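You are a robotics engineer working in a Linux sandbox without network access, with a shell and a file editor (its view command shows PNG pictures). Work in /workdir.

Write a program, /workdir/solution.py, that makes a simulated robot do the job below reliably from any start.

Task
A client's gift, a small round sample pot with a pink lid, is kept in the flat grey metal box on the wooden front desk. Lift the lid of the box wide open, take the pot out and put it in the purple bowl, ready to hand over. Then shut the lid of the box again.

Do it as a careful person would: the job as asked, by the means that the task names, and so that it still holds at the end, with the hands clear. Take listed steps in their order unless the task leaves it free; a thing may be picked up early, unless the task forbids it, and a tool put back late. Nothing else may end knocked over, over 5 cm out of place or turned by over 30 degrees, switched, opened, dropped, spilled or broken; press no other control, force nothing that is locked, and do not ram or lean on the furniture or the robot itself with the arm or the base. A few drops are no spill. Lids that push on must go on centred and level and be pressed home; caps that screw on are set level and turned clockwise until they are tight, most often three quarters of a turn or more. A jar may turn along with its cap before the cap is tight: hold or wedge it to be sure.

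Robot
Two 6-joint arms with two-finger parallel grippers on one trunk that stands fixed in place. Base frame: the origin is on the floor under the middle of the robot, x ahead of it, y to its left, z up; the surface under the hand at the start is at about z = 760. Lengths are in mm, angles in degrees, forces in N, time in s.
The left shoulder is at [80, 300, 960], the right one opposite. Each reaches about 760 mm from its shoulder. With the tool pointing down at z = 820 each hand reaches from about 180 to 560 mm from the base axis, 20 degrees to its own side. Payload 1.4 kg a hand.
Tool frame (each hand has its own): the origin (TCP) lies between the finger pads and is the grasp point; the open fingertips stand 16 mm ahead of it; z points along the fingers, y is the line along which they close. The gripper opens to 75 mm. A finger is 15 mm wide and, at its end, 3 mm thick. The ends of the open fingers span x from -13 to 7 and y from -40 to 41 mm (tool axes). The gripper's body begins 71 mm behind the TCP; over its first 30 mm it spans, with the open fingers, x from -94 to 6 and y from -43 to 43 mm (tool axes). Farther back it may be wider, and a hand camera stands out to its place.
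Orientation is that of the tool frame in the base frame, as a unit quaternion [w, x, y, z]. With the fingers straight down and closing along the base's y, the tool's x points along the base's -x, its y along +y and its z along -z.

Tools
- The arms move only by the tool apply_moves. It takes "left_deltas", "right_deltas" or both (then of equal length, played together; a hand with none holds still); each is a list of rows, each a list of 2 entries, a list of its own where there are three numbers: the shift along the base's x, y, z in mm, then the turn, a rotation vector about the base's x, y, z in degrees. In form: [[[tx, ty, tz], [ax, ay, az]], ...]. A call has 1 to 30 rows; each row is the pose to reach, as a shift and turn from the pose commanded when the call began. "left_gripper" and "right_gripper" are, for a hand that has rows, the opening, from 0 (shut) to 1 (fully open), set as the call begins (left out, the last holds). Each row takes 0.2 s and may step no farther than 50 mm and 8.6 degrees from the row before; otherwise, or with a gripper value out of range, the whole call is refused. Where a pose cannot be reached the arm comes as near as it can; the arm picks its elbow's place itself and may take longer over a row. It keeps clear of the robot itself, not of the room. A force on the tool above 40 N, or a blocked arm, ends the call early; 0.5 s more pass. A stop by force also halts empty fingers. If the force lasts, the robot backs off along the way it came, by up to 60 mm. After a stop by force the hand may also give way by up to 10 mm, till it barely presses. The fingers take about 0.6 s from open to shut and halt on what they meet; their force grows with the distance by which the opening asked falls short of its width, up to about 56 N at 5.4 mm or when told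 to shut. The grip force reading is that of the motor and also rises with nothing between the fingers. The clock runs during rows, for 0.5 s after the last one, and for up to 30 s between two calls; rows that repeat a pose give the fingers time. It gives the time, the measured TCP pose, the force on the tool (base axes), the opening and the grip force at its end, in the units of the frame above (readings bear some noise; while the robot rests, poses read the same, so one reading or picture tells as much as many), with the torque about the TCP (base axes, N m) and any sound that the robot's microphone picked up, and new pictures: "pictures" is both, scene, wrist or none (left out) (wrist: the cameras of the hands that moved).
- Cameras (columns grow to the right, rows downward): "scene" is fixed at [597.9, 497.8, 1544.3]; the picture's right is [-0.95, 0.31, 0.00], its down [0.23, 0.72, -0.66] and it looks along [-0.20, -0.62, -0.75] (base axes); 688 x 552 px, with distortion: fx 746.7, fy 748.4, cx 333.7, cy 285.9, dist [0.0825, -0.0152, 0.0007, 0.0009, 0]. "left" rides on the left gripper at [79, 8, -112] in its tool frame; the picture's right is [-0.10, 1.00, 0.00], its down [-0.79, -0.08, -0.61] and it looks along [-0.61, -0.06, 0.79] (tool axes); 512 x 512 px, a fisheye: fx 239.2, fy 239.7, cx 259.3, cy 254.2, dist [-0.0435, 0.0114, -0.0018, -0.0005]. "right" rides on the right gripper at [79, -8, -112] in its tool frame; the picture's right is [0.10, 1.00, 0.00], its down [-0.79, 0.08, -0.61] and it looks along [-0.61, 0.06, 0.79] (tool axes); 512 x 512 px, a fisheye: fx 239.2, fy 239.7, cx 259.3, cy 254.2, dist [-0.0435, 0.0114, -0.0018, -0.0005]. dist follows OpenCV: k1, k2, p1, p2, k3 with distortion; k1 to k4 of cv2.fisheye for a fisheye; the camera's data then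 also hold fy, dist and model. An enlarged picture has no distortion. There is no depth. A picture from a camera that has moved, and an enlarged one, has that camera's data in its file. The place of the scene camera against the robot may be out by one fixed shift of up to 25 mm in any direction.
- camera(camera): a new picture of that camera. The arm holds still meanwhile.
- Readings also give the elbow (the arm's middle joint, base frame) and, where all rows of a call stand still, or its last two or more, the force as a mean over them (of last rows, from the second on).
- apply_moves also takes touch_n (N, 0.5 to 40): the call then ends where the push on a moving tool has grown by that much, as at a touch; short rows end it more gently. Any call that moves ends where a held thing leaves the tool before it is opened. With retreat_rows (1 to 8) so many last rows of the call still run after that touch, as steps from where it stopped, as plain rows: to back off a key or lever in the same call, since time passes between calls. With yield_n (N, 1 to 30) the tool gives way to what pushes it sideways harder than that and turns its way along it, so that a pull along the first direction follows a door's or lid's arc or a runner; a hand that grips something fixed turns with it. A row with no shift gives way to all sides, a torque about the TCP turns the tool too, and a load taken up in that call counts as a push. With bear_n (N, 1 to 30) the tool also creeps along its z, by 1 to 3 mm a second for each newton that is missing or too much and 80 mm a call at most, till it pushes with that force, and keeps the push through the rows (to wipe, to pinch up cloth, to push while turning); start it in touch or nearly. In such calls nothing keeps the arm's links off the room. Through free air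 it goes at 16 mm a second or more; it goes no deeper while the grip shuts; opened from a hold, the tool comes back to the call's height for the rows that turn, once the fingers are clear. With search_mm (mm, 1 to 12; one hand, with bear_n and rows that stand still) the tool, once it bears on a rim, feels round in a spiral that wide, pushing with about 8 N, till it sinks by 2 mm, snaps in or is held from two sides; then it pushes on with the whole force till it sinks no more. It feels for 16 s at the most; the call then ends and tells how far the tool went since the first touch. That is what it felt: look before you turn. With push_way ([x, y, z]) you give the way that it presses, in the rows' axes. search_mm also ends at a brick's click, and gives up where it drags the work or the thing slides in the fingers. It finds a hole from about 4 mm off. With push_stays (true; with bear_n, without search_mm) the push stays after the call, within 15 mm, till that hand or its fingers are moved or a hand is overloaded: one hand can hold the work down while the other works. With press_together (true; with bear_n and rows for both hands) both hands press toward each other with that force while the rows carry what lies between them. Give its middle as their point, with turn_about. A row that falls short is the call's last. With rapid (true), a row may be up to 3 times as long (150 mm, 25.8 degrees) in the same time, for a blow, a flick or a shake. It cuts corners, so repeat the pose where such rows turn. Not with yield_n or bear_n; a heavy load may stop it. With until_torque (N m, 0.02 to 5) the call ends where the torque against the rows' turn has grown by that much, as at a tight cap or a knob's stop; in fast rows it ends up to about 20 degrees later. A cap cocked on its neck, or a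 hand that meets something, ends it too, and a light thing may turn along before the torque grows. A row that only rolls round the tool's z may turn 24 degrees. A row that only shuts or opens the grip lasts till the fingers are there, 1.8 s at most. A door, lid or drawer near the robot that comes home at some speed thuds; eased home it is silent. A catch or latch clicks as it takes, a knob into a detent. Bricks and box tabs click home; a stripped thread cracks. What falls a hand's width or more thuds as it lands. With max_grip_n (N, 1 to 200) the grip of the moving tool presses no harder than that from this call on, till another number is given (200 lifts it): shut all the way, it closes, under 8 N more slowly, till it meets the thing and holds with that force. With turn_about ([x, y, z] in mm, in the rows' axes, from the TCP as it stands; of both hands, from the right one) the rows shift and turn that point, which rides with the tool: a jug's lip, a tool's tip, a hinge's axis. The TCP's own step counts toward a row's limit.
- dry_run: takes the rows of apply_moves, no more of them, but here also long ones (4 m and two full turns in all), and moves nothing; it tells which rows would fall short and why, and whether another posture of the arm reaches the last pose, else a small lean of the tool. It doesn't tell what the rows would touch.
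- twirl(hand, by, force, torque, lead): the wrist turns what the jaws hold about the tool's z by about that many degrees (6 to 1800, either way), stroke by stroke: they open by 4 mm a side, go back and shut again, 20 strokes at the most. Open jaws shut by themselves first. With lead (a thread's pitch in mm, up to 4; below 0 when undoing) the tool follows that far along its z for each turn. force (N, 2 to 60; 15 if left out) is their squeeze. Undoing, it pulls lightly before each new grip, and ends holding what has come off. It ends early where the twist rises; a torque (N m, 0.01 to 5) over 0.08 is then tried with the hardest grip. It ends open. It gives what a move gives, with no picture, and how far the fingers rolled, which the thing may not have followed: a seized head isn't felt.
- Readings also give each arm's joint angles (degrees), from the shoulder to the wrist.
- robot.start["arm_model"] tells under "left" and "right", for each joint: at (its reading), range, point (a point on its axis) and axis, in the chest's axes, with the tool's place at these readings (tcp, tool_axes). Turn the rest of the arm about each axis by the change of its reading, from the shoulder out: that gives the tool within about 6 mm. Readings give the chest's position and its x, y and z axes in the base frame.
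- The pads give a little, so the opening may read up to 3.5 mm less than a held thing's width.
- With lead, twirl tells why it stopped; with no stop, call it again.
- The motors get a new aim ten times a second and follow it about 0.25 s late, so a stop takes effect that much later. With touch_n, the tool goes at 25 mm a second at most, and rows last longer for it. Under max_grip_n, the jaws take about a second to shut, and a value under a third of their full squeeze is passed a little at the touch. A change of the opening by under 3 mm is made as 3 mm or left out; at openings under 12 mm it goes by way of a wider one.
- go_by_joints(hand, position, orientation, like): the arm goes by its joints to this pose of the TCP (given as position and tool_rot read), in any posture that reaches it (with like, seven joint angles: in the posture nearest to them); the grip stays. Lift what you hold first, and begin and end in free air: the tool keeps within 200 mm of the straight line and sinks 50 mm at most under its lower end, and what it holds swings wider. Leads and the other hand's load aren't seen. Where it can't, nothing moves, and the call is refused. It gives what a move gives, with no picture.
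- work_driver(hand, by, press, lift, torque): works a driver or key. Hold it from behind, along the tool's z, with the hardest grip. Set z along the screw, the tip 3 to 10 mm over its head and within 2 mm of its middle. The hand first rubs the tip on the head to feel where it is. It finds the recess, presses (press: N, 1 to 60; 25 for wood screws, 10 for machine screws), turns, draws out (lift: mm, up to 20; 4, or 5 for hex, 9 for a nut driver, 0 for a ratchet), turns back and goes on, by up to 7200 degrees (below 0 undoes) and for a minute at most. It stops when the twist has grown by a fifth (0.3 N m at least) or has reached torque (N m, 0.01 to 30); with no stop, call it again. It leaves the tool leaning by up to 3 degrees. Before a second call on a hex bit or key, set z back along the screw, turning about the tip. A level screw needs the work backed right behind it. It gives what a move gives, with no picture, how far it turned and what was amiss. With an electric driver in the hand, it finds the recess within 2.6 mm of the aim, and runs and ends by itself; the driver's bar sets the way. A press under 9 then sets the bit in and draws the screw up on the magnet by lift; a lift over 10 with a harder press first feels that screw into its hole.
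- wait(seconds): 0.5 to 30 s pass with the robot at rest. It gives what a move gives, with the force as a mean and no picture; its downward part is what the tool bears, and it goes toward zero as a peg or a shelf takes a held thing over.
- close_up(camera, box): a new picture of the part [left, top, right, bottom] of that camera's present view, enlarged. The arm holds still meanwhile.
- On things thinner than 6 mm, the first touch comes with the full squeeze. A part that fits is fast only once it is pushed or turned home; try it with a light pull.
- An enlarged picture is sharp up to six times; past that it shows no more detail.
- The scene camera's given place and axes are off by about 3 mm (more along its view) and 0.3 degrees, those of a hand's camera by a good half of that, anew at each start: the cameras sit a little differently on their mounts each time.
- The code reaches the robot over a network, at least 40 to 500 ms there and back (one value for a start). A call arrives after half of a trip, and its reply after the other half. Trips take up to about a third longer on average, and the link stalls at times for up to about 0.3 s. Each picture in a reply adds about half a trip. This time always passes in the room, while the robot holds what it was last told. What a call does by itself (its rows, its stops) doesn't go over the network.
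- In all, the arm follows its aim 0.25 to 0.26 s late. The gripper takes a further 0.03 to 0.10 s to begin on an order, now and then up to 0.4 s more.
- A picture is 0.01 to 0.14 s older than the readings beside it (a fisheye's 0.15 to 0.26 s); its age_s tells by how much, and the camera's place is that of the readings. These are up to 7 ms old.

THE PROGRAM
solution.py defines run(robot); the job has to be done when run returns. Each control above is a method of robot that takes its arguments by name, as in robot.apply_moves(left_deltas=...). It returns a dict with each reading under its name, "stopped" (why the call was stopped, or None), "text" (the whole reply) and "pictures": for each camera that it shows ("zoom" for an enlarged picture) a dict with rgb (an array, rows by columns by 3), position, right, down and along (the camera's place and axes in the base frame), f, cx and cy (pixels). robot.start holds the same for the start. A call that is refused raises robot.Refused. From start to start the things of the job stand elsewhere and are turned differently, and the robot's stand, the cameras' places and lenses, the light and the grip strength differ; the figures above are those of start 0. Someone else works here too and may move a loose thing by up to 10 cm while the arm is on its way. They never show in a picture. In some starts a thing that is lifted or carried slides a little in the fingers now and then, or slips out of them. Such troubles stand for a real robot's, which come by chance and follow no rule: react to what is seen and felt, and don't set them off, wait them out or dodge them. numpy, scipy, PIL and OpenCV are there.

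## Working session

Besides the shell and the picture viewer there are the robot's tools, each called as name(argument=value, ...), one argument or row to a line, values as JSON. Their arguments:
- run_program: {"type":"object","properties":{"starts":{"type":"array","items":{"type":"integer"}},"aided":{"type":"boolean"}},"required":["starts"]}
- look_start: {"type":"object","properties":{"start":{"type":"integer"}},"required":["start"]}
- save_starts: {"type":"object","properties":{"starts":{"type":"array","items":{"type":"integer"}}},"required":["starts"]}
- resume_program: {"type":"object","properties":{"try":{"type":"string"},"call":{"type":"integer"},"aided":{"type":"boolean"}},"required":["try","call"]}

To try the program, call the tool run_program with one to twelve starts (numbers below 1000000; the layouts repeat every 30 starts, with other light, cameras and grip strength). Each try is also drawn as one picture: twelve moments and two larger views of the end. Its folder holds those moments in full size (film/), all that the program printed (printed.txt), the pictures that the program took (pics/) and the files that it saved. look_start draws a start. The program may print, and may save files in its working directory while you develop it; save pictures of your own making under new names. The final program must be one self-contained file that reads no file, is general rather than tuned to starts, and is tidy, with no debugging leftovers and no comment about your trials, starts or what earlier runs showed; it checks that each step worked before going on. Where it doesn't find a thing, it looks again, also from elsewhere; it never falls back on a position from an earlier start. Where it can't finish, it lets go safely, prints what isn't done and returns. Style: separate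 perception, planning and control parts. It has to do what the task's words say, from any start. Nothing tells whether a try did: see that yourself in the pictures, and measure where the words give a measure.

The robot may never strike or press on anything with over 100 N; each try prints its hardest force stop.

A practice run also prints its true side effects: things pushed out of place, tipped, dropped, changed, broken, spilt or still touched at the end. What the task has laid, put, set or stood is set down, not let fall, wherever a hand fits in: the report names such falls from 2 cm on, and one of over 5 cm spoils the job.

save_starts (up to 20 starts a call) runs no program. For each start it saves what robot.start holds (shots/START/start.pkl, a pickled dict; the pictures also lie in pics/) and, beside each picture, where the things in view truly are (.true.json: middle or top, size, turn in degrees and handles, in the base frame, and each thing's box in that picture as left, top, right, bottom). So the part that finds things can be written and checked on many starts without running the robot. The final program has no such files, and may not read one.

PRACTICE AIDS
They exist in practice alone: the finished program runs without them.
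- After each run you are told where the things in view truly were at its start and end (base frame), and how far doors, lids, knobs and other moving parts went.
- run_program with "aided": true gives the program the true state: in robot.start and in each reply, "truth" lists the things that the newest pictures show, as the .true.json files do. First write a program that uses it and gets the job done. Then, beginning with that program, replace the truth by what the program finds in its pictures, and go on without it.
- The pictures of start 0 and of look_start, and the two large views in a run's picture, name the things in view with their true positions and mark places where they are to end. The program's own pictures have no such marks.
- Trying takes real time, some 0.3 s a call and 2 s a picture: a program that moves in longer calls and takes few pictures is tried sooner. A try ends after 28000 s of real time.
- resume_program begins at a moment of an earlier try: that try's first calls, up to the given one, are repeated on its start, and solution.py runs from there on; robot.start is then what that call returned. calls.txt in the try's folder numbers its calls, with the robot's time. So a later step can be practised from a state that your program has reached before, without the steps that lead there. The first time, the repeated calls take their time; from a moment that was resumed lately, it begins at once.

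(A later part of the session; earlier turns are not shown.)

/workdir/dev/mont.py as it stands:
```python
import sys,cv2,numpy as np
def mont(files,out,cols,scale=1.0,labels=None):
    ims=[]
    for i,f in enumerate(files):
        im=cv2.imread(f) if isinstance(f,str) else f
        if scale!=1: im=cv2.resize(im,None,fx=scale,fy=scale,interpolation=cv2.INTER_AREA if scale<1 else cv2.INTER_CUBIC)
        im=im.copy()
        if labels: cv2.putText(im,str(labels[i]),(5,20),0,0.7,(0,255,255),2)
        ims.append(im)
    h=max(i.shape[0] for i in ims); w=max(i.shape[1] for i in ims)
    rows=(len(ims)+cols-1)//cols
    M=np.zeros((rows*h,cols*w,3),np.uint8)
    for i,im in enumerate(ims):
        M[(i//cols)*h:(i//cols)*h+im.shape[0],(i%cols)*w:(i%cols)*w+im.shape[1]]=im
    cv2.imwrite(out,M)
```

```bash
cd /workdir && cat src/40_survey* src/50_plans* src/60_arm*
```

```text
# ----------------------------------------------------------------------------
# Perception: where the box and the hands truly are
# ----------------------------------------------------------------------------

class Survey:
    """A Kalman filter over the box's pose and the errors of both arms' readings.

    An arm's error is one offset for each joint, and a rest that holds only near the last look."""

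    BOX_SPREAD = np.array([25.0, 25.0, 2.0, 0.1, 0.1, 6.0])
    OFFSET_SPREAD = np.array([0.8, 1.2, 1.2, 2.0, 2.0, 2.5])
    REST_SPREAD = np.array([4.0, 4.0, 4.0, 0.9, 0.9, 0.9])
    LOOK_SPREAD = np.array([0.7, 0.7, 0.7, 0.25, 0.25, 0.25])
    REST_RANGE = 350.0
    SLIDE = (30.0, 4.0)

    def __init__(self, chains):
        self.chains = chains
        self.offsets = {hand: slice(6 + 12 * i, 12 + 12 * i) for i, hand in enumerate(chains)}
        self.rests = {hand: slice(12 + 12 * i, 18 + 12 * i) for i, hand in enumerate(chains)}
        self.last_look = {hand: chain.tool for hand, chain in chains.items()}
        self.begin(Pose())

    def begin(self, box):
        """Starts afresh, with the box somewhere near this pose."""
        arms = np.tile(np.r_[self.OFFSET_SPREAD, self.REST_SPREAD], len(self.chains))
        self.box = box
        self.errors = np.zeros(6 + len(arms))
        self.cov = np.diag(np.r_[self.BOX_SPREAD, arms] ** 2)

    def doubt_box(self, shift, yaw):
        """Allows for the box having slid on the desk."""
        self.cov[:6, :6] += np.diag(np.array([shift, shift, 0, 0, 0, yaw]) ** 2)

    def _kept(self, hand, pose):
        step = self.last_look[hand].step_to(pose) * [1, 1, 1, 3, 3, 3]
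        return np.exp(-np.linalg.norm(step) / self.REST_RANGE)

    def tool(self, hand, joints):
        """The best guess of the tool's true pose at these joint readings."""
        pose = self.chains[hand].pose(joints + self.errors[self.offsets[hand]])
        return pose.moved(self._kept(hand, pose) * self.errors[self.rests[hand]])

    def joints(self, hand, pose, near):
        """The joint readings at which the tool truly has this pose, and the miss in mm."""
        rest = self._kept(hand, pose) * self.errors[self.rests[hand]]
        return self.chains[hand].solve(pose.moved(-rest), near, self.errors[self.offsets[hand]])

    def expect(self, hand, joints, mount):
        """The camera's expected pose in the box frame, and how it changes with the state."""
        rests = self.rests[hand]
        pose, jacobian = self.chains[hand].place(joints + self.errors[self.offsets[hand]])
        kept = self._kept(hand, pose)
        self.last_look[hand] = pose
        self.errors[rests] *= kept
        self.cov[rests] *= kept
        self.cov[:, rests] *= kept
        self.cov[rests, rests] += np.diag((1 - kept ** 2) * self.REST_SPREAD ** 2)
        camera = pose.moved(self.errors[rests]) * mount
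        slopes = np.zeros((6, len(self.errors)))
        slopes[:, :6] = -lever(camera.p - self.box.p)
        slopes[:, rests] = lever(camera.p - pose.p)
        slopes[:, self.offsets[hand]] = slopes[:, rests] @ jacobian
        return self.box.inverse() * camera, np.kron(np.eye(2), self.box.R.T) @ slopes

    def spread(self, slopes, shift=0.0, yaw=0.0):
        """The covariance of what `expect` gave, should the box also have slid by `shift` and `yaw`."""
        slid = slopes[:, :6] * [shift, shift, 0, 0, 0, yaw]
        return slopes @ self.cov @ slopes.T + slid @ slid.T + np.diag(self.LOOK_SPREAD ** 2)

    def learn(self, slopes, step, left_over):
        """Takes in that the camera was `step` from where expected, with covariance `left_over`."""
        spread = self.spread(slopes)
        gain = self.cov @ slopes.T @ np.linalg.inv(spread)
        self.errors += gain @ step
        self.cov -= gain @ (spread - left_over) @ gain.T
        self.box = self.box.moved(self.errors[:6])
        self.errors[:6] = 0

    def sight_box(self, hand, joints, view, angle, unsure=0.0):
        """Learns from a picture of the box whose lid is open by `angle`, give or take `unsure`.

        Gives the lid's angle, or None if the box isn't seen."""
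        guess, slopes = self.expect(hand, joints, view.mount)
        if unsure:
            angle = lid_angle(view, guess, max(angle - unsure, 1), angle + unsure)
        shape, spread = box_shape(angle), self.spread(slopes)
        found = match(view, shape, guess.moved, spread)
        if found.share < 0.68 or surprise(found.step, spread) > 3.5:
            slid = match(view, shape, guess.moved, self.spread(slopes, *self.SLIDE), tries=8)
            found = max(found, slid, key=lambda m: m.merit)
            if found.share < 0.6:
                return None
            if surprise(found.step, spread) > 4.5:
                self.doubt_box(*self.SLIDE)
            found = refine(view, shape, guess.moved, self.spread(slopes), found.step)
        self.learn(slopes, found.step, found.cov)
        return angle


# ----------------------------------------------------------------------------
# Planning: the hands at the lid (poses in the box frame)
# ----------------------------------------------------------------------------

TAB = np.array([-87.5, -10.0, 60.0])        # where the left hand works on the lid's front tab
SEAT = np.array([-60.0, -120.0, 49.5])      # where the right hand bears on the ledge under the lid
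PINCH = np.array([0.0, 0.0, 12.5])          # where the pads meet that tab (tool frame)
NAIL = np.array([0.0, 3.0, 16.0])           # the edge of a shut fingertip (tool frame)
LID_FRONT = np.array([[-92, 57], [-92, 64.5], [-83, 53.5], [-80.5, 53.5], [-81, 76.4], [-76, 80], [-70, 82]])
LID_WEIGHT = 3.3                            # borne at the tab


def pinch_pose(angle):
    """The left fingertips above and below the tab of a lid that is open by `angle`."""
    return tool_pose(lid_pose(angle)(TAB), tool_axes(67, 0, 90), PINCH)


def straddle_pose(angle, depth=22.0, resting_gap=None):
    """The left fingers `depth` over the lid's front wall: centred on it, or with it on the lower finger."""
    pitch = np.interp(angle, [0, 20, 45, 60, 105], [67, 68, 72, 72, 58])
    axes, slant = tool_axes(pitch, 0, 90), np.radians(angle - 90 + pitch)
    across = (LID_FRONT - TAB[[0, 2]]) @ [-np.sin(slant), np.cos(slant)]
    middle = (across.min() + across.max()) / 2 if resting_gap is None else across.min() + resting_gap / 2
    upward = axes[:, 1] * np.sign(axes[2, 1])
    return Pose(lid_pose(angle)(TAB) + middle * upward + (depth - FINGERTIP[2]) * axes[:, 2], axes)


def lid_load(angle):
    """The force that holds the lid at `angle`."""
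    return lid_pose(angle).R @ [0, 0, LID_WEIGHT * np.cos(np.radians(angle + 12))]


def side_pose(inward, up):
    """The shut right fingers pointing at the box's right side, their edge so far from its seat."""
    return tool_pose(SEAT + [0, inward, up], tool_axes(42, 90, 90), NAIL)


def press_pose(z):
    """The shut left fingers over the front of the shut lid, their tips at height z."""
    return tool_pose([-62, 0, z], tool_axes(30, 0, 0), FINGERTIP)


# ----------------------------------------------------------------------------
# Planning: the hand at the pot (poses in the base frame)
# ----------------------------------------------------------------------------

POT_GRASP = np.array([0.0, 0.0, 11.0])      # where the pot's axis passes between the pads (tool frame)
POT = np.vstack([POT_LID, POT_BODY])
REACH_GAP, RELEASE_GAP = 48.0, 43.0
TIP_MARGIN = 10.0                           # of the fingertips over whatever the pot stands on


def in_box(box, point):
    return bool(np.all(np.abs(box.inverse()(point)[:2]) < [BOX_DEPTH, BOX_WIDTH]))


def in_bowl(bowl, point):
    return np.linalg.norm((point - bowl.p)[:2]) < BOWL_RADIUS - 10 and point[2] - bowl.p[2] < BOWL_HEIGHT


def box_points(box, pot):
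    """Points on the open box, and on whatever it may hold round the pot."""
    swing = lid_pose(WIDE_OPEN)
    lines = [ring(z, 0.0) for z in (15, 35, SEAM_Z)] + [swing(LID_RIM), swing(SHOULDER)]
    floor = np.mgrid[-80:81:10, -120:121:10, 0:1].reshape(3, -1).T.astype(float)
    walls = np.vstack([resample(line, 4.0)[0] for line in lines] + [swing(floor + [0, 0, LID_TOP])])
    contents = box(floor)
    away = np.linalg.norm(contents[:, :2] - pot.p[:2], axis=1)
    contents[:, 2] = np.minimum(pot.p[2] + 0.5 * (away - 40), DESK_Z + LID_TOP - 5)
    return np.vstack([box(walls), contents[away > 42]])


def bowl_points(bowl):
    return bowl(np.vstack([resample(hoop(z, radius), 4.0)[0] for z, radius in BOWL_PROFILE]))


class Hand:
    """The room that the hand takes up at one opening."""

    def __init__(self, gap):
        fingers = [(part + [0, gap / 2, 0]) * [1, side, 1] for side in (-1, 1) for part in FINGER_PARTS]
        solids = fingers + [GRIPPER_BODY, CAMERA_BODY, WRIST]
        self.corners = np.vstack(solids)
        self.faces = [ConvexHull(solid).equations for solid in solids]

    def clearance(self, tool, obstacles):
        """About how near the hand comes to the desk and to the points."""
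        near = tool.inverse()(obstacles)
        return min(tool(self.corners)[:, 2].min() - DESK_Z + 5,
                   *((near @ faces[:, :3].T + faces[:, 3]).max(axis=1).min() for faces in self.faces))


def over(pose, height):
    """The pose, raised to this height if it is lower."""
    return pose.shifted(max(0.0, height - pose.p[2]) * UP)


def ground_normal(pot):
    """The upward direction of the surface that the pot stands or lies on."""
    axis = pot.R[:, 2]
    return axis * np.sign(axis[2]) if abs(axis[2]) > 0.7 else unit(UP - axis * axis[2])


def cheapest(choices, hand, obstacles, strain):
    """Of (cost, pose) pairs the pose of least cost, counting tight places and the arm's strain; or None."""
    least, best = np.inf, None
    for cost, pose in sorted(choices, key=lambda choice: choice[0]):
        if cost >= least:
            break
        clearance = hand.clearance(pose, obstacles)
        cost += 3.0 * max(0.0, 10.0 - clearance)
        if clearance > 0 and cost < least:
            cost += strain(pose)
            if cost < least:
                least, best = cost, pose
    return best


def plan_grasp(pot, obstacles, heading, strain):
    """A pose at which the pads close on the round side of the pot, clear of its ground; or None."""
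    normal, easy, choices = ground_normal(pot), tool_axes(15, heading), []
    ground = (pot(POT) @ normal).min()
    for closing in circle([0, 0, 0], pot.R[:, 0], pot.R[:, 1], 1.0, 48):
        if abs(closing @ normal) > 0.1:
            continue
        for lean in range(-72, 73, 3):
            along = turn(lean * closing) @ unit(closing * (closing @ normal) - normal)
            axes = np.array([np.cross(closing, along), closing, along]).T
            twist = np.linalg.norm(rotvec_of(axes @ easy.T))
            if twist < 110:
                pose = tool_pose(pot.p, axes, POT_GRASP)
                lowest = (pose(FINGER_PARTS[0] * [1, 0, 1]) @ normal).min()
                choices.append((0.6 * abs(lean) + 0.4 * twist, pose.shifted((ground + TIP_MARGIN - lowest) * normal)))
    return cheapest(choices, Hand(REACH_GAP), obstacles, strain)


def plan_release(held, spot, obstacles, heading, strain):
    """A pose that sets the pot, which lies at `held` in the tool frame, down on a spot; or None."""
    choices = []
    for pitch in range(-20, 50, 4):
        for swing in range(-45, 46, 15):
            axes = tool_axes(pitch, heading + swing)
            tilt = np.degrees(np.arccos(np.clip((axes @ held.R)[2, 2], -1, 1)))
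            drop = (POT @ (axes @ held.R).T)[:, 2].min()
            cost = min(tilt, 40 + abs(tilt - 90), 220 - tilt) + 0.1 * abs(swing)
            choices.append((cost, tool_pose(spot - drop * UP, axes, held.p)))
    return cheapest(choices, Hand(RELEASE_GAP), obstacles, strain)


# ----------------------------------------------------------------------------
# Control: one arm
# ----------------------------------------------------------------------------

class Arm:
    """Moves one hand to true poses, making up for the give and the friction of its joints."""

    STIFFNESS = np.array([80, 80, 80, 10, 10, 10.0])          # N m for each radian
    FRICTION = np.array([0.15, 0.4, 0.3, 0.3, 0.2, 0.2])      # degrees by which a joint trails
    SHOULDER = np.array([0, 1, 0, 0, 0, 0.0])                 # the joint that lifts the whole arm

    def __init__(self, robot, hand, survey):
        self.robot, self.hand, self.survey = robot, hand, survey
        self.chain = survey.chains[hand]
        self.take(robot.start)
        self.command = self.read
        self.aim = self.joints
        self.trim = np.zeros(6)
        self.clicked = False
        self.mount_error = mount_error(View(robot.start["pictures"][hand], self.read, self.gap))

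    def take(self, reply):
        w, x, y, z = reply[self.hand + "_tool_rot"]
        self.read = Pose(reply[self.hand + "_position"], Rotation.from_quat([x, y, z, w]).as_matrix())
        self.joints, _ = self.chain.solve(self.read, np.array(reply[self.hand + "_joint angles"])[self.chain.used])
        self.gap = reply[self.hand + "_finger_gap"]
        self.reply = reply

    @property
    def pose(self):
        return self.survey.tool(self.hand, self.joints)

    def heading(self, point):
        """The direction in which the arm points when its hand is over this point."""
        x, y, _ = point - self.chain.points[1]
        return np.degrees(np.arctan2(y, x))

    def strain(self, pose):
        """How ill a pose suits the arm, which moves coarsely with a straight elbow; infinite out of reach."""
        joints, miss = self.survey.joints(self.hand, pose, self.joints)
        if miss > 1.0 or joints[2] < 28 or np.any(joints < self.chain.low + 5) or np.any(joints > self.chain.high - 5):
            return np.inf
        return max(0.0, 44.0 - joints[2])

    def _give(self, joints, force, at):
        """How far the joints yield when the tool pushes with `force` at its point `at`."""
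        tool, jacobian = self.chain.place(joints)
        torques = np.degrees(jacobian[:3].T @ force) + jacobian[3:].T @ np.cross(tool.R @ at, force)
        return np.degrees(torques / 1000 / self.STIFFNESS)

    def move(self, poses, force=(0, 0, 0), at=FINGERTIP, free=True, gap=None, pace=35.0, **options):
        """Goes through the poses, `pace` mm a row, pushing with `force`.

        Gives False if it ended early because the grip gave way."""
        commands, before = [], self.joints
        for pose in poses:
            self.aim, _ = self.survey.joints(self.hand, pose, before)
            extra = self._give(self.aim, np.asarray(force, float), np.asarray(at, float))
            if free:
                extra += self.FRICTION * np.clip((self.aim - before) / 0.2, -1, 1)
            commands.append(self.chain.pose(np.clip(self.aim + self.trim + extra, self.chain.low, self.chain.high)))
            before = self.aim
        if gap is not None:
            options[self.hand + "_gripper"] = float(np.clip(gap / FULL_GAP, 0, 1))
        return self._send(commands, pace, options)

    def _send(self, commands, pace, options):
        rows, last = [], self.command
        for command in commands:
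            step = last.step_to(command)
            count = int(max(np.linalg.norm(step[:3]), 5 * np.linalg.norm(step[3:])) / pace) + 1
            rows += [last.moved(step * (i + 1) / count) for i in range(count)]
            last = command
        for first in range(0, len(rows), 30):
            batch = rows[first:first + 30]
            deltas = [self.command.step_to(row).reshape(2, 3).tolist() for row in batch]
            self.take(self.robot.apply_moves(**{self.hand + "_deltas": deltas}, **options))
            self.command = self.read if self.reply["stopped"] or "out of reach" in self.reply["text"] else batch[-1]
            self.clicked |= "click" in str(self.reply.get("heard"))
            if self.reply["stopped"]:
                if "held thing" in self.reply["stopped"]:
                    return False
                raise Trouble(self.reply["stopped"])
        return True

    def correct(self, share=0.7):
        """Learns from how far the last move fell short."""
        self.trim = limited(self.trim + share * limited(self.aim - self.joints, 1.5), 3.0)

    def forget(self):
        """Drops what `correct` has learnt, which holds only for one place and load."""
        self.trim = np.zeros(6)

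    def settle(self, pose, tolerance, tries=4, **options):
        """Goes to a pose, and closes in till the fingertips are within the tolerance."""
        for _ in range(tries):
            if not self.move([pose], **options):
                return False
            if np.linalg.norm(self.pose(FINGERTIP) - pose(FINGERTIP)) < tolerance:
                return True
            self.correct()
        return False

    def _nudge(self, step):
        """Moves the command on by a step of the joints."""
        joints, _ = self.chain.solve(self.command, self.joints)
        self._send([self.chain.pose(joints + step)], 8, {})

    def _arc(self, joints):
        """How the fingertips move for one degree of the shoulder."""
        return self.chain.pose(joints + self.SHOULDER)(FINGERTIP) - self.chain.pose(joints)(FINGERTIP)

    def above(self, pose, height):
        """The pose from which the shoulder alone, sinking by `height`, takes the hand to this one."""
        joints, _ = self.survey.joints(self.hand, pose, self.joints)
        return self.survey.tool(self.hand, joints + self.SHOULDER * height / self._arc(joints)[2])

    def line_up(self, pose):
        """Closes in on a nearby pose, till all that is missing lies along the shoulder's arc."""
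        aim, _ = self.survey.joints(self.hand, pose, self.joints)
        for _ in range(7):
            miss = pose(FINGERTIP) - self.pose(FINGERTIP)
            if np.linalg.norm(np.cross(miss, unit(self._arc(aim)))) < 1.3 and np.linalg.norm(miss) < 8:
                return
            self._nudge(aim - self.joints)

    def sink(self, pose, normal):
        """Lowers the hand by the shoulder alone, in steps that never turn back, so that it can't overshoot.

        Stops level with the pose, or where the hand is held up; gives what is then missing."""
        lag = self.command.p - self.read.p
        for _ in range(10):
            height = (self.pose(FINGERTIP) - pose(FINGERTIP)) @ normal
            if height < 0.7 or np.linalg.norm(self.command.p - self.read.p - lag) > 30:
                break
            self._nudge(-self.SHOULDER * max(0.6 * height, min(height, 3.0)) / (self._arc(self.joints) @ normal))
        return pose(FINGERTIP) - self.pose(FINGERTIP)

    def rise(self, height):
        """Lifts the hand by the shoulder alone, so that it doesn't dip first."""
        self._nudge(self.SHOULDER * (height / self._arc(self.joints)[2] - 3 * self.FRICTION))

    def grip(self, gap, **options):
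        """Works the fingers with the arm quite still."""
        self._send([self.command] * 6, 35, {self.hand + "_gripper": gap / FULL_GAP, **options})

    def rest(self):
        """The pose at which the hand has come to rest against something, as a base for pushes of known force."""
        self.forget()
        return self.pose

    def back_off(self, distance, **options):
        """Draws the fingers straight back."""
        self.move([self.pose.shifted(-distance * self.pose.R[:, 2])] * 2, pace=15, **options)

    def look(self):
        """A picture from the hand's camera, once the arm is at rest."""
        self.take(self.robot.wait(seconds=0.5))
        picture = self.robot.camera(camera=self.hand)["pictures"][self.hand]
        return View(picture, self.read, self.gap, self.mount_error)

    def zoom(self, view, point, radius):
        """An enlarged picture of what lies within `radius` of a point; the arm must not have moved since `view`."""
        seen = (self.pose * view.mount).inverse()(point)
        half = max(30.0, view.focal[0] * radius / np.linalg.norm(seen))
        middle = np.clip(view.project(seen), half, np.array(view.light.shape[::-1]) - half)
        box = [int(v) for v in np.r_[middle - half, middle + half]]
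        picture = self.robot.close_up(camera=self.hand, box=box)["pictures"]["zoom"]
        return View(picture, self.read, self.gap, self.mount_error, shrink=2)
```

```bash
cd /workdir && cat src/70_job*
```

```text
# ----------------------------------------------------------------------------
# Control: the job
# ----------------------------------------------------------------------------

PARKED = {"left": Pose([380, 330, 1000], tool_axes(0)), "right": Pose([380, -300, 1000], tool_axes(10, 20))}
OVERVIEWS = (Pose([345, 170, 985], tool_axes(35)), Pose([400, 110, 1040], tool_axes(20)),
             Pose([360, 30, 1020], tool_axes(32, 10)), Pose([360, 280, 1020], tool_axes(32, -15)))
FRONT_VIEW = tool_pose([-160, 60, 200], tool_axes(35))           # these in the box frame
ABOVE_BOX = tool_pose([-80, 120, 260], tool_axes(25))
SIDE_VIEW = tool_pose([-60, -200, 190], tool_axes(25, 25))
INSIDE_VIEWS = ((tool_pose([-10, 20, 170], tool_axes(20)), 50), (tool_pose([20, 0, 170], tool_axes(5)), 20),
                (tool_pose([10, -50, 180], tool_axes(15, -15)), 35))          # with the height to search at
DESK_VIEWS = (tool_pose([-60, -220, 190], tool_axes(15, 20)), tool_pose([-110, -90, 190], tool_axes(15, 40)),
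              tool_pose([20, -280, 190], tool_axes(22, 10)), tool_pose([-70, -380, 190], tool_axes(10, 0)))
BOWL_VIEWS = (tool_pose([25, 0, 150], tool_axes(15)), tool_pose([0, 0, 130], tool_axes(22, 20)))  # from the bowl
CARRY_Z, CLEAR_Z = DESK_Z + 110.0, DESK_Z + 150.0
POT_GRIP, LID_GRIP, FULL_GRIP = 15, 10, 200


class Job:
    """The steps of the job; each raises Trouble where a check fails, and may then be begun again."""

    def __init__(self, robot):
        self.survey = Survey({hand: Chain(robot.start, hand) for hand in PARKED})
        self.left, self.right = (Arm(robot, hand, self.survey) for hand in PARKED)
        self.mishaps = (Trouble, robot.Refused, QhullError, ValueError, cv2.error)
        self.angle = None        # of the lid, if known
        self.bowl = None
        self.held = None         # the pot in the right tool frame, while it is held
        self.origin = None       # the right hand's pose where it last took the pot

    @property
    def box(self):
        return self.survey.box

    # Looking for the box

    def sight(self, arm, unsure=0.0):
        """Looks at the box, to learn where it and the hand truly are."""
        view = arm.look()
        angle = self.survey.sight_box(arm.hand, arm.joints, view, self.angle, unsure)
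        if angle is None:
            raise Trouble("the box doesn't show where it was")
        self.angle = angle
        return view

    def close_in(self, arm, pose, tolerance, **options):
        """Goes to a pose in the box frame, till a look from there bears it out."""
        for _ in range(4):
            arm.settle(self.box * pose, tolerance, tries=3, **options)
            before = self.box.inverse()(arm.pose.p)
            self.sight(arm)
            if np.linalg.norm(self.box.inverse()(arm.pose.p) - before) < 3 * tolerance:
                return
        raise Trouble("the looks at the box don't agree")

    def find_box(self):
        """Finds the box, shut or open: where it was last seen, or else anywhere on the desk."""
        arm = self.left
        if self.angle is not None:
            arm.move([self.box * FRONT_VIEW], gap=FULL_GAP)
            with suppress(Trouble):
                self.sight(arm)
                return
        self.survey.begin(self.box)
        arm.move([PARKED["left"]], gap=FULL_GAP)
        for overview in OVERVIEWS:
            arm.move([overview])
            view = arm.look()
            found = {angle: search_desk(view, arm.pose * view.mount, angle) for angle in (0.0, WIDE_OPEN)}
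            self.angle = max(found, key=lambda angle: found[angle][1].merit)
            box, fit = found[self.angle]
            if fit.share > 0.64:
                self.survey.begin(box)
                with suppress(Trouble):
                    self.close_in(arm, FRONT_VIEW, 4)
                    return
        self.angle = None
        raise Trouble("the box isn't to be seen")

    # Opening the lid

    def open_lid(self):
        self.find_box()
        if self.angle == 0:
            seat = self.brace_box()
            self.pinch_tab()
            self.release_catch(seat)
            self.prop_lid()
            self.swing_open()

    def bear_down(self, seat, down):
        """The right fingertip presses into the seam and down on the box; gives the inward force."""
        inward = 3.0 + 0.35 * down
        self.right.move([seat] * 2, force=self.box.R @ [0, inward, -down], at=NAIL, pace=8, free=False)
        return inward

    def brace_box(self):
        """Seats the right fingertip on the ledge under the lid, to hold the light box down; gives its pose."""
        arm = self.right
        arm.move([PARKED["right"], self.box * side_pose(-40, 95)], gap=0, max_grip_n=FULL_GRIP)
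        self.close_in(arm, side_pose(-28, 45), 3)
        self.close_in(arm, side_pose(-12, 14), 1.5)
        arm.settle(self.box * side_pose(-3, 8), 1.5)
        arm.move([self.box * side_pose(1, 8)] * 2, force=self.box.R @ [0, 3, 0], at=NAIL, pace=8, free=False)
        wall = arm.rest()
        for down in (3, 6):
            self.bear_down(wall, down)
        if abs(self.box.inverse()(arm.pose(NAIL))[2] - SEAT[2]) > 6:
            raise Trouble("the fingertip missed the ledge")
        return arm.rest()

    def pinch_tab(self):
        arm, pinch = self.left, pinch_pose(0)
        arm.move([self.box * pinch.shifted([-35, 0, 72])], gap=52, max_grip_n=FULL_GRIP)
        self.close_in(arm, pinch.shifted([-25, 0, -4]), 3)
        self.close_in(arm, pinch.shifted([-12, 0, 0]), 1.5)
        arm.settle(self.box * pinch.shifted([-9, 0, 0]), 1, gap=19)
        for ahead in (-4, 0, 2):
            arm.move([self.box * pinch.shifted([ahead, 0, 0])])
            arm.correct(0.4)
        arm.move([self.box * pinch.shifted([2, 0, 0])] * 3, gap=0)
        if not 5 < arm.gap < 14:
            raise Trouble("the fingers missed the lid's tab")

    def release_catch(self, seat):
        """Pulls the tab up, and bears down on the box, harder and harder till the catch lets go."""
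        left, right = self.left, self.right
        pinched = left.rest()
        for pull in range(4, 30, 2):
            inward = self.bear_down(seat, max(6, pull - 2))
            left.move([pinched] * 2, force=self.box.R @ [-0.3 * pull, 3 - inward, pull], at=PINCH, pace=8, free=False)
            right.take(left.reply)
            box_rise = right.pose(NAIL)[2] - seat(NAIL)[2]
            if left.gap < 3 or not -12 < box_rise < 4:
                raise Trouble("a hand lost its hold at the catch")
            if left.pose(PINCH)[2] - pinched(PINCH)[2] > 12:
                return self.bear_down(seat, 5)
        raise Trouble("the catch doesn't let go")

    def prop_lid(self):
        """Lifts the lid a little, and lays it on the right finger, so that the left can take a deeper hold."""
        left, right = self.left, self.right
        for angle in (12, 18, 24):
            left.move([self.box * pinch_pose(angle)], force=self.box.R @ lid_load(angle), pace=12)
            left.correct()
        if left.gap < 3:
            raise Trouble("the tab slipped out of the fingers")
        right.move([self.box * side_pose(*way) for way in ((-2, 3), (-4, 19), (11, 13))], pace=12)
        right.settle(self.box * side_pose(23, 3), 2, tries=3, pace=12)
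        right.move([self.box * side_pose(23, 5)], force=[0, 1, 2.5])
        left.move([left.pose] * 3, gap=40, force=self.box.R @ lid_load(24) / 2)
        right.settle(self.box * side_pose(23, 9), 2, tries=3, force=[0, 2, 3.5])
        left.back_off(25, gap=FULL_GAP)
        right.settle(self.box * side_pose(23, 9), 2, tries=3, force=[0, 2, 3.5])
        self.angle = 22
        self.survey.doubt_box(2, 0.7)
        self.sight(left, unsure=12)
        if self.angle < 14:
            raise Trouble("the lid doesn't lie on the finger")

    def swing(self, angles, resting_gap=None):
        """Takes the lid, which the left hand holds or bears, through these angles."""
        for angle in angles:
            if self.left.move([self.box * straddle_pose(angle, resting_gap=resting_gap)],
                              force=self.box.R @ lid_load(angle), pace=12):
                self.left.correct()
            if self.left.gap < 3:
                raise Trouble("the lid slipped out of the fingers")
            self.angle = angle

    def swing_open(self):
        left, right = self.left, self.right
        left.settle(self.box * straddle_pose(self.angle, depth=-5), 3, tries=3, pace=10)
        left.settle(self.box * straddle_pose(self.angle), 2, tries=3, pace=10)
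        left.move([self.box * straddle_pose(self.angle + 1)] * 2, gap=38)
        left.move([self.box * straddle_pose(self.angle + 2)] * 6, gap=0, max_grip_n=LID_GRIP,
                  force=self.box.R @ lid_load(self.angle))
        self.swing((32, 40))
        right.move([self.box * side_pose(23, 9), self.box * side_pose(-24, 48), self.box * SIDE_VIEW])
        right.forget()
        self.swing((48, 56, 64, 72, 80, 88, 96, 103))
        left.move([left.pose] * 3, gap=30)
        left.back_off(70)
        left.forget()
        self.angle = WIDE_OPEN
        self.survey.doubt_box(3, 1)
        left.move([self.box * ABOVE_BOX, self.box * FRONT_VIEW], gap=FULL_GAP)
        self.sight(left)

    # Looking for the pot and the bowl

    def spot_pot(self, arm, view, region):
        """The pot, if it shows in a region; each likely spot gets a closer look."""
        camera = arm.pose * view.mount
        for top in pot_spots(view, camera, region):
            zoom = arm.zoom(view, top, 45)
            pot = fit_pot(zoom, arm.pose * zoom.mount, top, region)
            if pot is not None:
                return pot
        return None

    def pot_in_box(self):
        arm, pot = self.left, None
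        corners = self.box([[-BOX_DEPTH, -BOX_WIDTH, 0], [BOX_DEPTH, BOX_WIDTH, 0]])
        for vantage, height in INSIDE_VIEWS:
            arm.move([self.box * vantage])
            pot = self.spot_pot(arm, self.sight(arm), Region(corners, height, 95, False))
            if pot is not None:
                break
        arm.move([self.box * ABOVE_BOX, PARKED["left"]])
        return pot

    def pot_on_desk(self):
        arm = self.right
        corners = [[self.box.p[0] - 230, -520, 0], self.box([BOX_DEPTH + 120, BOX_WIDTH, 0])]
        for vantage in DESK_VIEWS:
            arm.move([self.box * vantage])
            pot = self.spot_pot(arm, arm.look(), Region(corners, 18, 32, False))
            if pot is not None:
                return pot
        return None

    def pot_is_in_bowl(self):
        arm = self.right
        for vantage in BOWL_VIEWS:
            arm.move([Pose(self.bowl.p, turn([0, 0, arm.heading(self.bowl.p)])) * vantage], gap=FULL_GAP)
            view = self.find_bowl()
            pot = self.spot_pot(arm, view, Region(self.bowl([[-30, -30, 0], [30, 30, 0]]), 22, 45, True))
            if pot is not None and in_bowl(self.bowl, pot.p):
                return True
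        return False

    def find_bowl(self):
        """Finds the bowl from where the right hand is, or else from elsewhere; gives the picture."""
        arm = self.right
        for vantage in (None,) + DESK_VIEWS:
            if vantage is not None:
                arm.move([self.box * vantage])
            view = arm.look()
            bowl = fit_bowl(view, arm.pose * view.mount)
            if bowl is not None:
                self.bowl = bowl
                return view
        raise Trouble("the bowl isn't to be seen")

    # Moving the pot

    def move_pot(self):
        if self.held is None:
            if self.origin is not None and self.pot_is_in_bowl():
                return
            self.right.move([PARKED["right"]])
            self.open_lid()
            pot = self.pot_in_box() or self.pot_on_desk()
            if pot is None:
                raise Trouble("the pot isn't to be seen")
            self.pick(pot)
        self.place()
        if not self.pot_is_in_bowl():
            raise Trouble("the pot doesn't show in the bowl")

    def aim_at(self, pot):
        """The right hand's pose to take the pot."""
        obstacles = np.vstack([box_points(self.box, pot), bowl_points(self.bowl)])
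        grasp = plan_grasp(pot, obstacles, self.right.heading(pot.p), self.right.strain)
        if grasp is None:
            raise Trouble("the hand can't get at the pot")
        return grasp

    def follow(self, pot, **leeway):
        """Where the right camera now sees the pot, or None."""
        arm = self.right
        zoom = arm.zoom(arm.look(), pot.p, 45)
        return follow_pot(zoom, arm.pose * zoom.mount, pot, leeway)

    def pick(self, pot):
        """Brings the right hand over the pot, and takes it."""
        arm = self.right
        arm.move([self.box * SIDE_VIEW], gap=REACH_GAP)
        self.sight(arm)
        self.find_bowl()
        hover = self.aim_at(pot)
        hover = hover.shifted(75 * unit(UP - 0.6 * hover.R[:, 2]))
        arm.move([over(hover, CLEAR_Z), hover])
        if in_box(self.box, pot.p):
            self.sight(arm)
        pot = self.follow(pot, across=5.0, along=5.0, tilt=12.0)
        if pot is None:
            raise Trouble("the pot isn't where it was")
        grasp = self.aim_at(pot)
        arm.move([arm.above(grasp, 40)], pace=12)
        arm.line_up(arm.above(grasp, 28))
        seen = self.follow(pot, across=2.5, along=0.2, tilt=0.1)
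        if seen is None:
            raise Trouble("the pot doesn't show under the fingers")
        self.take(seen, grasp.shifted(seen.p - pot.p))

    def take(self, pot, grasp):
        """Lowers the fingers round the pot, without touching what it stands on, and lifts it."""
        arm = self.right
        arm.line_up(arm.above(grasp, 26))
        if np.linalg.norm(arm.sink(grasp, ground_normal(pot))) < 5:
            arm.grip(0, max_grip_n=POT_GRIP)
            if 25 < arm.gap < 35:
                self.held, self.origin = arm.pose.inverse() * pot, arm.pose
                self.held.p[1] = 0
            else:
                arm.grip(REACH_GAP)
        arm.rise(35)
        if self.held is None:
            raise Trouble("the fingers missed the pot")
        self.check_grip()

    def carry(self, pose, pace):
        """Takes the hand with the pot to a pose."""
        for _ in range(3):
            arrived = self.right.move([pose], pace=pace)
            self.check_grip()
            if arrived:
                return

    def check_grip(self):
        if self.right.gap < 12:
            self.held = None
            raise Trouble("the pot slipped out of the fingers")

    def place(self):
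        """Carries the pot over the bowl, till a look from there bears out where that is, and sets it in."""
        arm = self.right
        self.carry(over(arm.pose, CARRY_Z), pace=15)
        for _ in range(5):
            bowl, spot = self.bowl, self.bowl([0, 0, BOWL_FLOOR + 1])
            release = plan_release(self.held, spot, bowl_points(bowl), arm.heading(spot), arm.strain)
            if release is None:
                raise Trouble("the hand can't get into the bowl")
            self.carry(over(release, CARRY_Z), pace=25)
            self.find_bowl()
            if np.linalg.norm(self.bowl.p - bowl.p) < 10:
                return self.set_down(release.shifted(self.bowl.p - bowl.p))
        raise Trouble("the looks at the bowl don't agree")

    def set_down(self, release):
        """Lowers the pot to a pose of the hand, lets go, and lifts the hand away."""
        arm = self.right
        self.carry(over(release, CARRY_Z), pace=25)
        self.carry(arm.above(release, 35), pace=15)
        arm.line_up(arm.above(release, 25))
        miss = arm.sink(release, UP)
        self.check_grip()
        if np.linalg.norm(miss) > 15:
            arm.rise(30)
            raise Trouble("the pot doesn't get down to its place")
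        arm.grip(RELEASE_GAP)
        self.held = None
        arm.rise(25)
        arm.move([over(release, CARRY_Z)], pace=15)

    def put_back(self):
        """Sets a pot that is still in the hand down where it was taken from."""
        if self.held is not None:
            self.carry(over(self.right.pose, CARRY_Z), pace=15)
            self.set_down(self.origin)

    # Shutting the lid

    def shut_lid(self):
        arm = self.left
        self.right.move([over(self.right.pose, CLEAR_Z), PARKED["right"]])
        self.find_box()
        arm.clicked = False
        if self.angle == WIDE_OPEN:
            self.swing_shut()
            self.lay_lid_down()
        self.press_lid()
        arm.move([self.box * FRONT_VIEW], gap=FULL_GAP)
        self.sight(arm)
        arm.move([PARKED["left"]])

    def swing_shut(self):
        arm = self.left
        arm.move([self.box * ABOVE_BOX], gap=36)
        self.close_in(arm, straddle_pose(WIDE_OPEN, depth=-55), 3)
        arm.settle(self.box * straddle_pose(WIDE_OPEN, depth=-15), 2, tries=3)
        arm.settle(self.box * straddle_pose(WIDE_OPEN, depth=20), 2, tries=3, pace=12)
        arm.move([self.box * straddle_pose(WIDE_OPEN, depth=20)] * 6, gap=0, max_grip_n=LID_GRIP)
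        self.swing((97, 88, 80, 72, 64, 56))
        arm.move([self.box * straddle_pose(52, resting_gap=40)] * 3, gap=40, force=self.box.R @ lid_load(52))
        self.swing((46, 38, 30, 23, 16, 10), resting_gap=40)

    def lay_lid_down(self):
        """Draws the lower finger out from under the lid's edge, lowering the lid by its tab."""
        arm, load = self.left, self.box.R @ lid_load(4)
        arm.settle(self.box * straddle_pose(4, 14, 40), 1.5, force=load, pace=8)
        arm.settle(self.box * straddle_pose(4, 3, 40), 1.5, tries=3, force=load, pace=5)
        arm.move([self.box * straddle_pose(4, 3, 40).shifted([0, 0, -12])], force=load / 2, pace=4)
        arm.move([self.box * straddle_pose(4, -25, 40).shifted([0, 0, -12])], pace=10)
        self.angle = 0
        self.survey.doubt_box(3, 1)
        self.sight(arm)

    def press_lid(self):
        """Presses the lid home on its catch."""
        arm = self.left
        arm.move([self.box * pinch_pose(0).shifted([-35, 0, 72]), self.box * press_pose(115)], gap=0,
                 max_grip_n=FULL_GRIP)
        arm.settle(self.box * press_pose(95), 2, tries=3)
        arm.move([self.box * press_pose(LID_TOP + 2)] * 2, force=[0, 0, -3], pace=8, free=False)
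        touch = arm.rest()
        for push in (8, 14, 20, 26, 32):
            arm.move([touch] * 2, force=[0, 0, -push], pace=8, free=False)
            if arm.clicked:
                break
        arm.move([touch, self.box * press_pose(130)], pace=15)

    # Recovering

    def withdraw(self):
        """Eases off, lets go of anything but the pot, and takes the hands clear."""
        arms = [self.left] + ([self.right] if self.held is None else [])
        for arm in arms:
            with suppress(*self.mishaps):
                arm.move([arm.rest()] * 4, gap=arm.gap + 20 * (arm.gap > 3), free=False)
        for arm in reversed(arms):
            with suppress(*self.mishaps):
                arm.back_off(45)
            with suppress(*self.mishaps):
                arm.move([over(arm.pose, CLEAR_Z), PARKED[arm.hand]])
        if self.angle != WIDE_OPEN:
            self.angle = None

    def attempt(self, step, tries):
        """Carries out a step, beginning it again after trouble; tells whether it worked."""
        for _ in range(tries):
            try:
                step()
                return True
            except self.mishaps as trouble:
                print(f"Trouble: {trouble}")
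                self.withdraw()
        return False


def run(robot):
    job = Job(robot)
    if not job.attempt(job.open_lid, 5):
        print("Not done: the box isn't open, and the pot isn't in the bowl.")
        return
    if not job.attempt(job.move_pot, 6):
        job.attempt(job.put_back, 2)
        print("Not done: the pot isn't in the bowl.")
    if not job.attempt(job.shut_lid, 4):
        print("Not done: the box isn't shut.")
```

```bash
cd /workdir && cat dev/env.py dev/wrap.py dev/sum.sh; ls dev | head -100; ls shots; ls runs | tail -30
```

```text
import sys,glob,pickle,time,json;sys.path.insert(0,'/workdir/dev')
exec(''.join(open(f).read() for f in sorted(glob.glob('/workdir/src/[0-9]*.py'))))
np.set_printoptions(precision=1,suppress=True,linewidth=200)
from mont import mont
def rd(o,h='left'):
    q=o[h+'_tool_rot'];return Pose(o[h+'_position'],Rotation.from_quat([*q[1:],q[0]]).as_matrix())
def boxpts(x,y,z):return np.array([[a,b,c] for a in x for b in y for c in z],float)
def cyl(c0,c1,r,n=12):
    d=unit(np.subtract(c1,c0));u=unit(np.cross(d,[.3,.5,.8]));v=np.cross(d,u)
    return np.vstack([circle(c0,u,v,r,n),circle(c1,u,v,r,n)])
def hand_parts(gap,side=1):
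    P=[]
    for s in(-1,1):
        for part in FINGER_PARTS:P.append((part+[0,gap/2,0])*[1,s,1])
    P.append(boxpts((-94,8),(-46,46),(-66,-92)))
    P.append(cyl([-44.5,0,-85],[-44.5,0,-165],31))
    P.append(cyl([-15,0,-135],[70,8*side,-120],6))
    P.append(boxpts((70,102),(8*side-13,8*side+13),(-104,-134)))
    P.append(cyl([-44.5,0,-165],[-44.5,0,-215],38))
    return P


# ---- dev logging ----
import pickle,time,traceback
np.set_printoptions(precision=1,suppress=True,linewidth=200)
LOG=[];NOTES=[];G={}
OUT=open('dev.txt','w')
def say(*a):print(*a,file=OUT);OUT.flush()
class Spy:
    def __init__(s,robot):s.r=robot;s.start=robot.start;s.last=robot.start;s.Refused=robot.Refused;s.n=0;s.tag=''
    def __getattr__(s,k):
        f=getattr(s.r,k)
        def g(**a):
            o=f(**a);s.n+=1
            s.last=dict(s.last,**o);s.last.pop('heard',None)
            if 'heard' in o:s.last['heard']=o['heard'];say('   HEARD',s.n,o['heard'])
            s.last['call']=(s.n,k,{x:y for x,y in a.items() if 'deltas' not in x});s.last['tag']=s.tag
            j=G.get('job')
            if j:s.last['est']={'left':(j.left.pose.p,j.left.pose.R),'right':(j.right.pose.p,j.right.pose.R),'box':(j.box.p,j.box.R),'angle':j.angle}
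            LOG.append(s.last)
            if o.get('stopped'):say('   STOP',s.n,o['stopped'][:70])
            return o
        return g
def truth(name):
    for x in G['robot'].last.get('truth',[]):
        if x['name']==name:return x
def off():
    t=truth('cash box lid')
    return G['job'].box(HINGE)-t['pivot'] if t else np.zeros(3)
def state():
    t=truth('cash box lid');p=truth('sample pot of cream');b=truth('mask bowl');j=G['job'];r=G['robot']
    return 't=%.0f'%r.last['clock']+(' lid %s piv %s off %s'%(t['now'],t['pivot'],off()) if t else '')+(' pot %s tilt %s'%(p['centre'],p['tilt']) if p else '')+(' bowl %s'%b['centre'] if b else '')+' gaps %s %s'%(j.left.gap,j.right.gap)
def wrap_method(name):
    f=getattr(Job,name)
    def g(self,*a,**k):
        G['job']=self;r=G['robot'];old=r.tag;r.tag=name
        try:o=f(self,*a,**k)
        except Exception as e:say('%4d %s FAILED %r'%(r.n,name,e),state());raise
        finally:r.tag=old
        say('%4d %s'%(r.n,name),state());return o
    setattr(Job,name,g)
for _n in 'find_box brace_box pinch_tab release_catch prop_lid swing swing_open pick place lay_lid_down press_lid shut_lid withdraw pot_in_box pot_on_desk pot_is_in_bowl set_down put_back swing_shut'.split():
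    if hasattr(Job,_n):wrap_method(_n)
_learn=Survey.learn
def learn(self,slopes,step,left):
    C=self.spread(slopes);say('%4d   look'%G['robot'].n,step,'maha %.1f'%np.sqrt(step@np.linalg.solve(C,step)),'share %.2f'%G.get('share',0));_learn(self,slopes,step,left)
Survey.learn=learn
_match=match
def match(*a,**k):
    m=_match(*a,**k);G['share']=m.share;return m
def wrap_thing(fn,name,dz):
    f=globals()[fn]
    def g(*a,**k):
        t0=time.process_time();o=f(*a,**k);t=truth(name);P=o[0] if isinstance(o,tuple) else o
        say('%4d   %s'%(G['robot'].n,fn),None if P is None else (P.p-off()-t['centre']+[0,0,dz] if t else P.p),'' if P is None else P.R[:,2]*10,'share %.2f cpu %.1f'%(G.get('share',0),time.process_time()-t0));return o
    globals()[fn]=g
for _a in (('fit_pot','sample pot of cream',0),('follow_pot','sample pot of cream',0),('fit_bowl','mask bowl',28)):
    if _a[0] in globals():wrap_thing(*_a)
_grip=Arm.grip
def grip(self,gap,**k):
    t=truth('sample pot of cream');say('%4d   grip'%G['robot'].n,gap,'elbow %.0f'%self.joints[2],'axes z',self.pose.R[:,2]*10,'tip-pot',self.pose(POT_GRASP)-off()-t['centre'] if t else None);_grip(self,gap,**k)
Arm.grip=grip
_nud=Arm._nudge
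def nud(self,step):
    a=self.joints.copy();p=self.pose(FINGERTIP);_nud(self,step);say('%4d   nudge'%G['robot'].n,np.round(step*10),np.round((self.joints-a)*10),self.pose(FINGERTIP)-p)
Arm._nudge=nud
_bear=Job.bear_down
def bear(self,seat,down):
    o=_bear(self,seat,down);I=self.box.inverse();say('       bear',down,I(self.right.pose(NAIL))[1:],'left',I(self.left.pose(PINCH)),self.left.gap);return o
Job.bear_down=bear
_run=run
def run(robot):
    G['robot']=robot=Spy(robot)
    try:_run(robot)
    except Exception:
        say(traceback.format_exc()[-700:]);print('EXC')
    finally:pickle.dump(LOG,open('log.pkl','wb'))
#!/bin/bash
# dev/sum.sh RUN [grep -v pattern]
for d in /workdir/runs/$1_*; do echo "== $d"; grep -v "${2:-   look\|  bear }" $d/dev.txt | sed 's/ bowl \[[^]]*\]//; s/\.0\([],]\)/\1/g' | cut -c1-${3:-150}; done
a.png
ba.npy
ba.py
bench.pkl
bench.py
bench_make.py
e1.py
e10.py
e11.py
e12.py
e13.py
e14.py
e15.py
e16.py
e17.py
e18.py
e19.py
e2.py
e3.py
e4.py
e5.py
e6.py
e7.py
e8.py
e9.py
env.py
err.pkl
fit_err.py
fitbox.py
fr.py
grid.py
kin.py
lib0.py
lib1.py
lib2.py
m1.png
m2.png
mk.sh
mont.py
o1.txt
o2.txt
out.txt
ov.py
potfeat.pkl
potfit.py
potneg.py
potseq.py
prof.py
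q.py
reach.py
rp.py
search2.py
search3.py
show.py
slide.py
stiff.py
sum.sh
t1.py
tab.py
tr.py
vA.py
vB.py
vC.py
wrap.py
0
1
10
11
12
13
14
15
16
17
18
19
2
3
4
5
6
7
8
9
025_start8
025_start9
026_start4
026_start5
026_start8
027_start8
028_start4
028_start5
028_start8
028_start9
029_start10
029_start11
029_start13
029_start16
029_start19
029_start8
030_start11
030_start7
031_start12
031_start14
031_start15
031_start18
032_start30
032_start31
032_start32
032_start33
032_start36
032_start37
032_start40
032_start47
```

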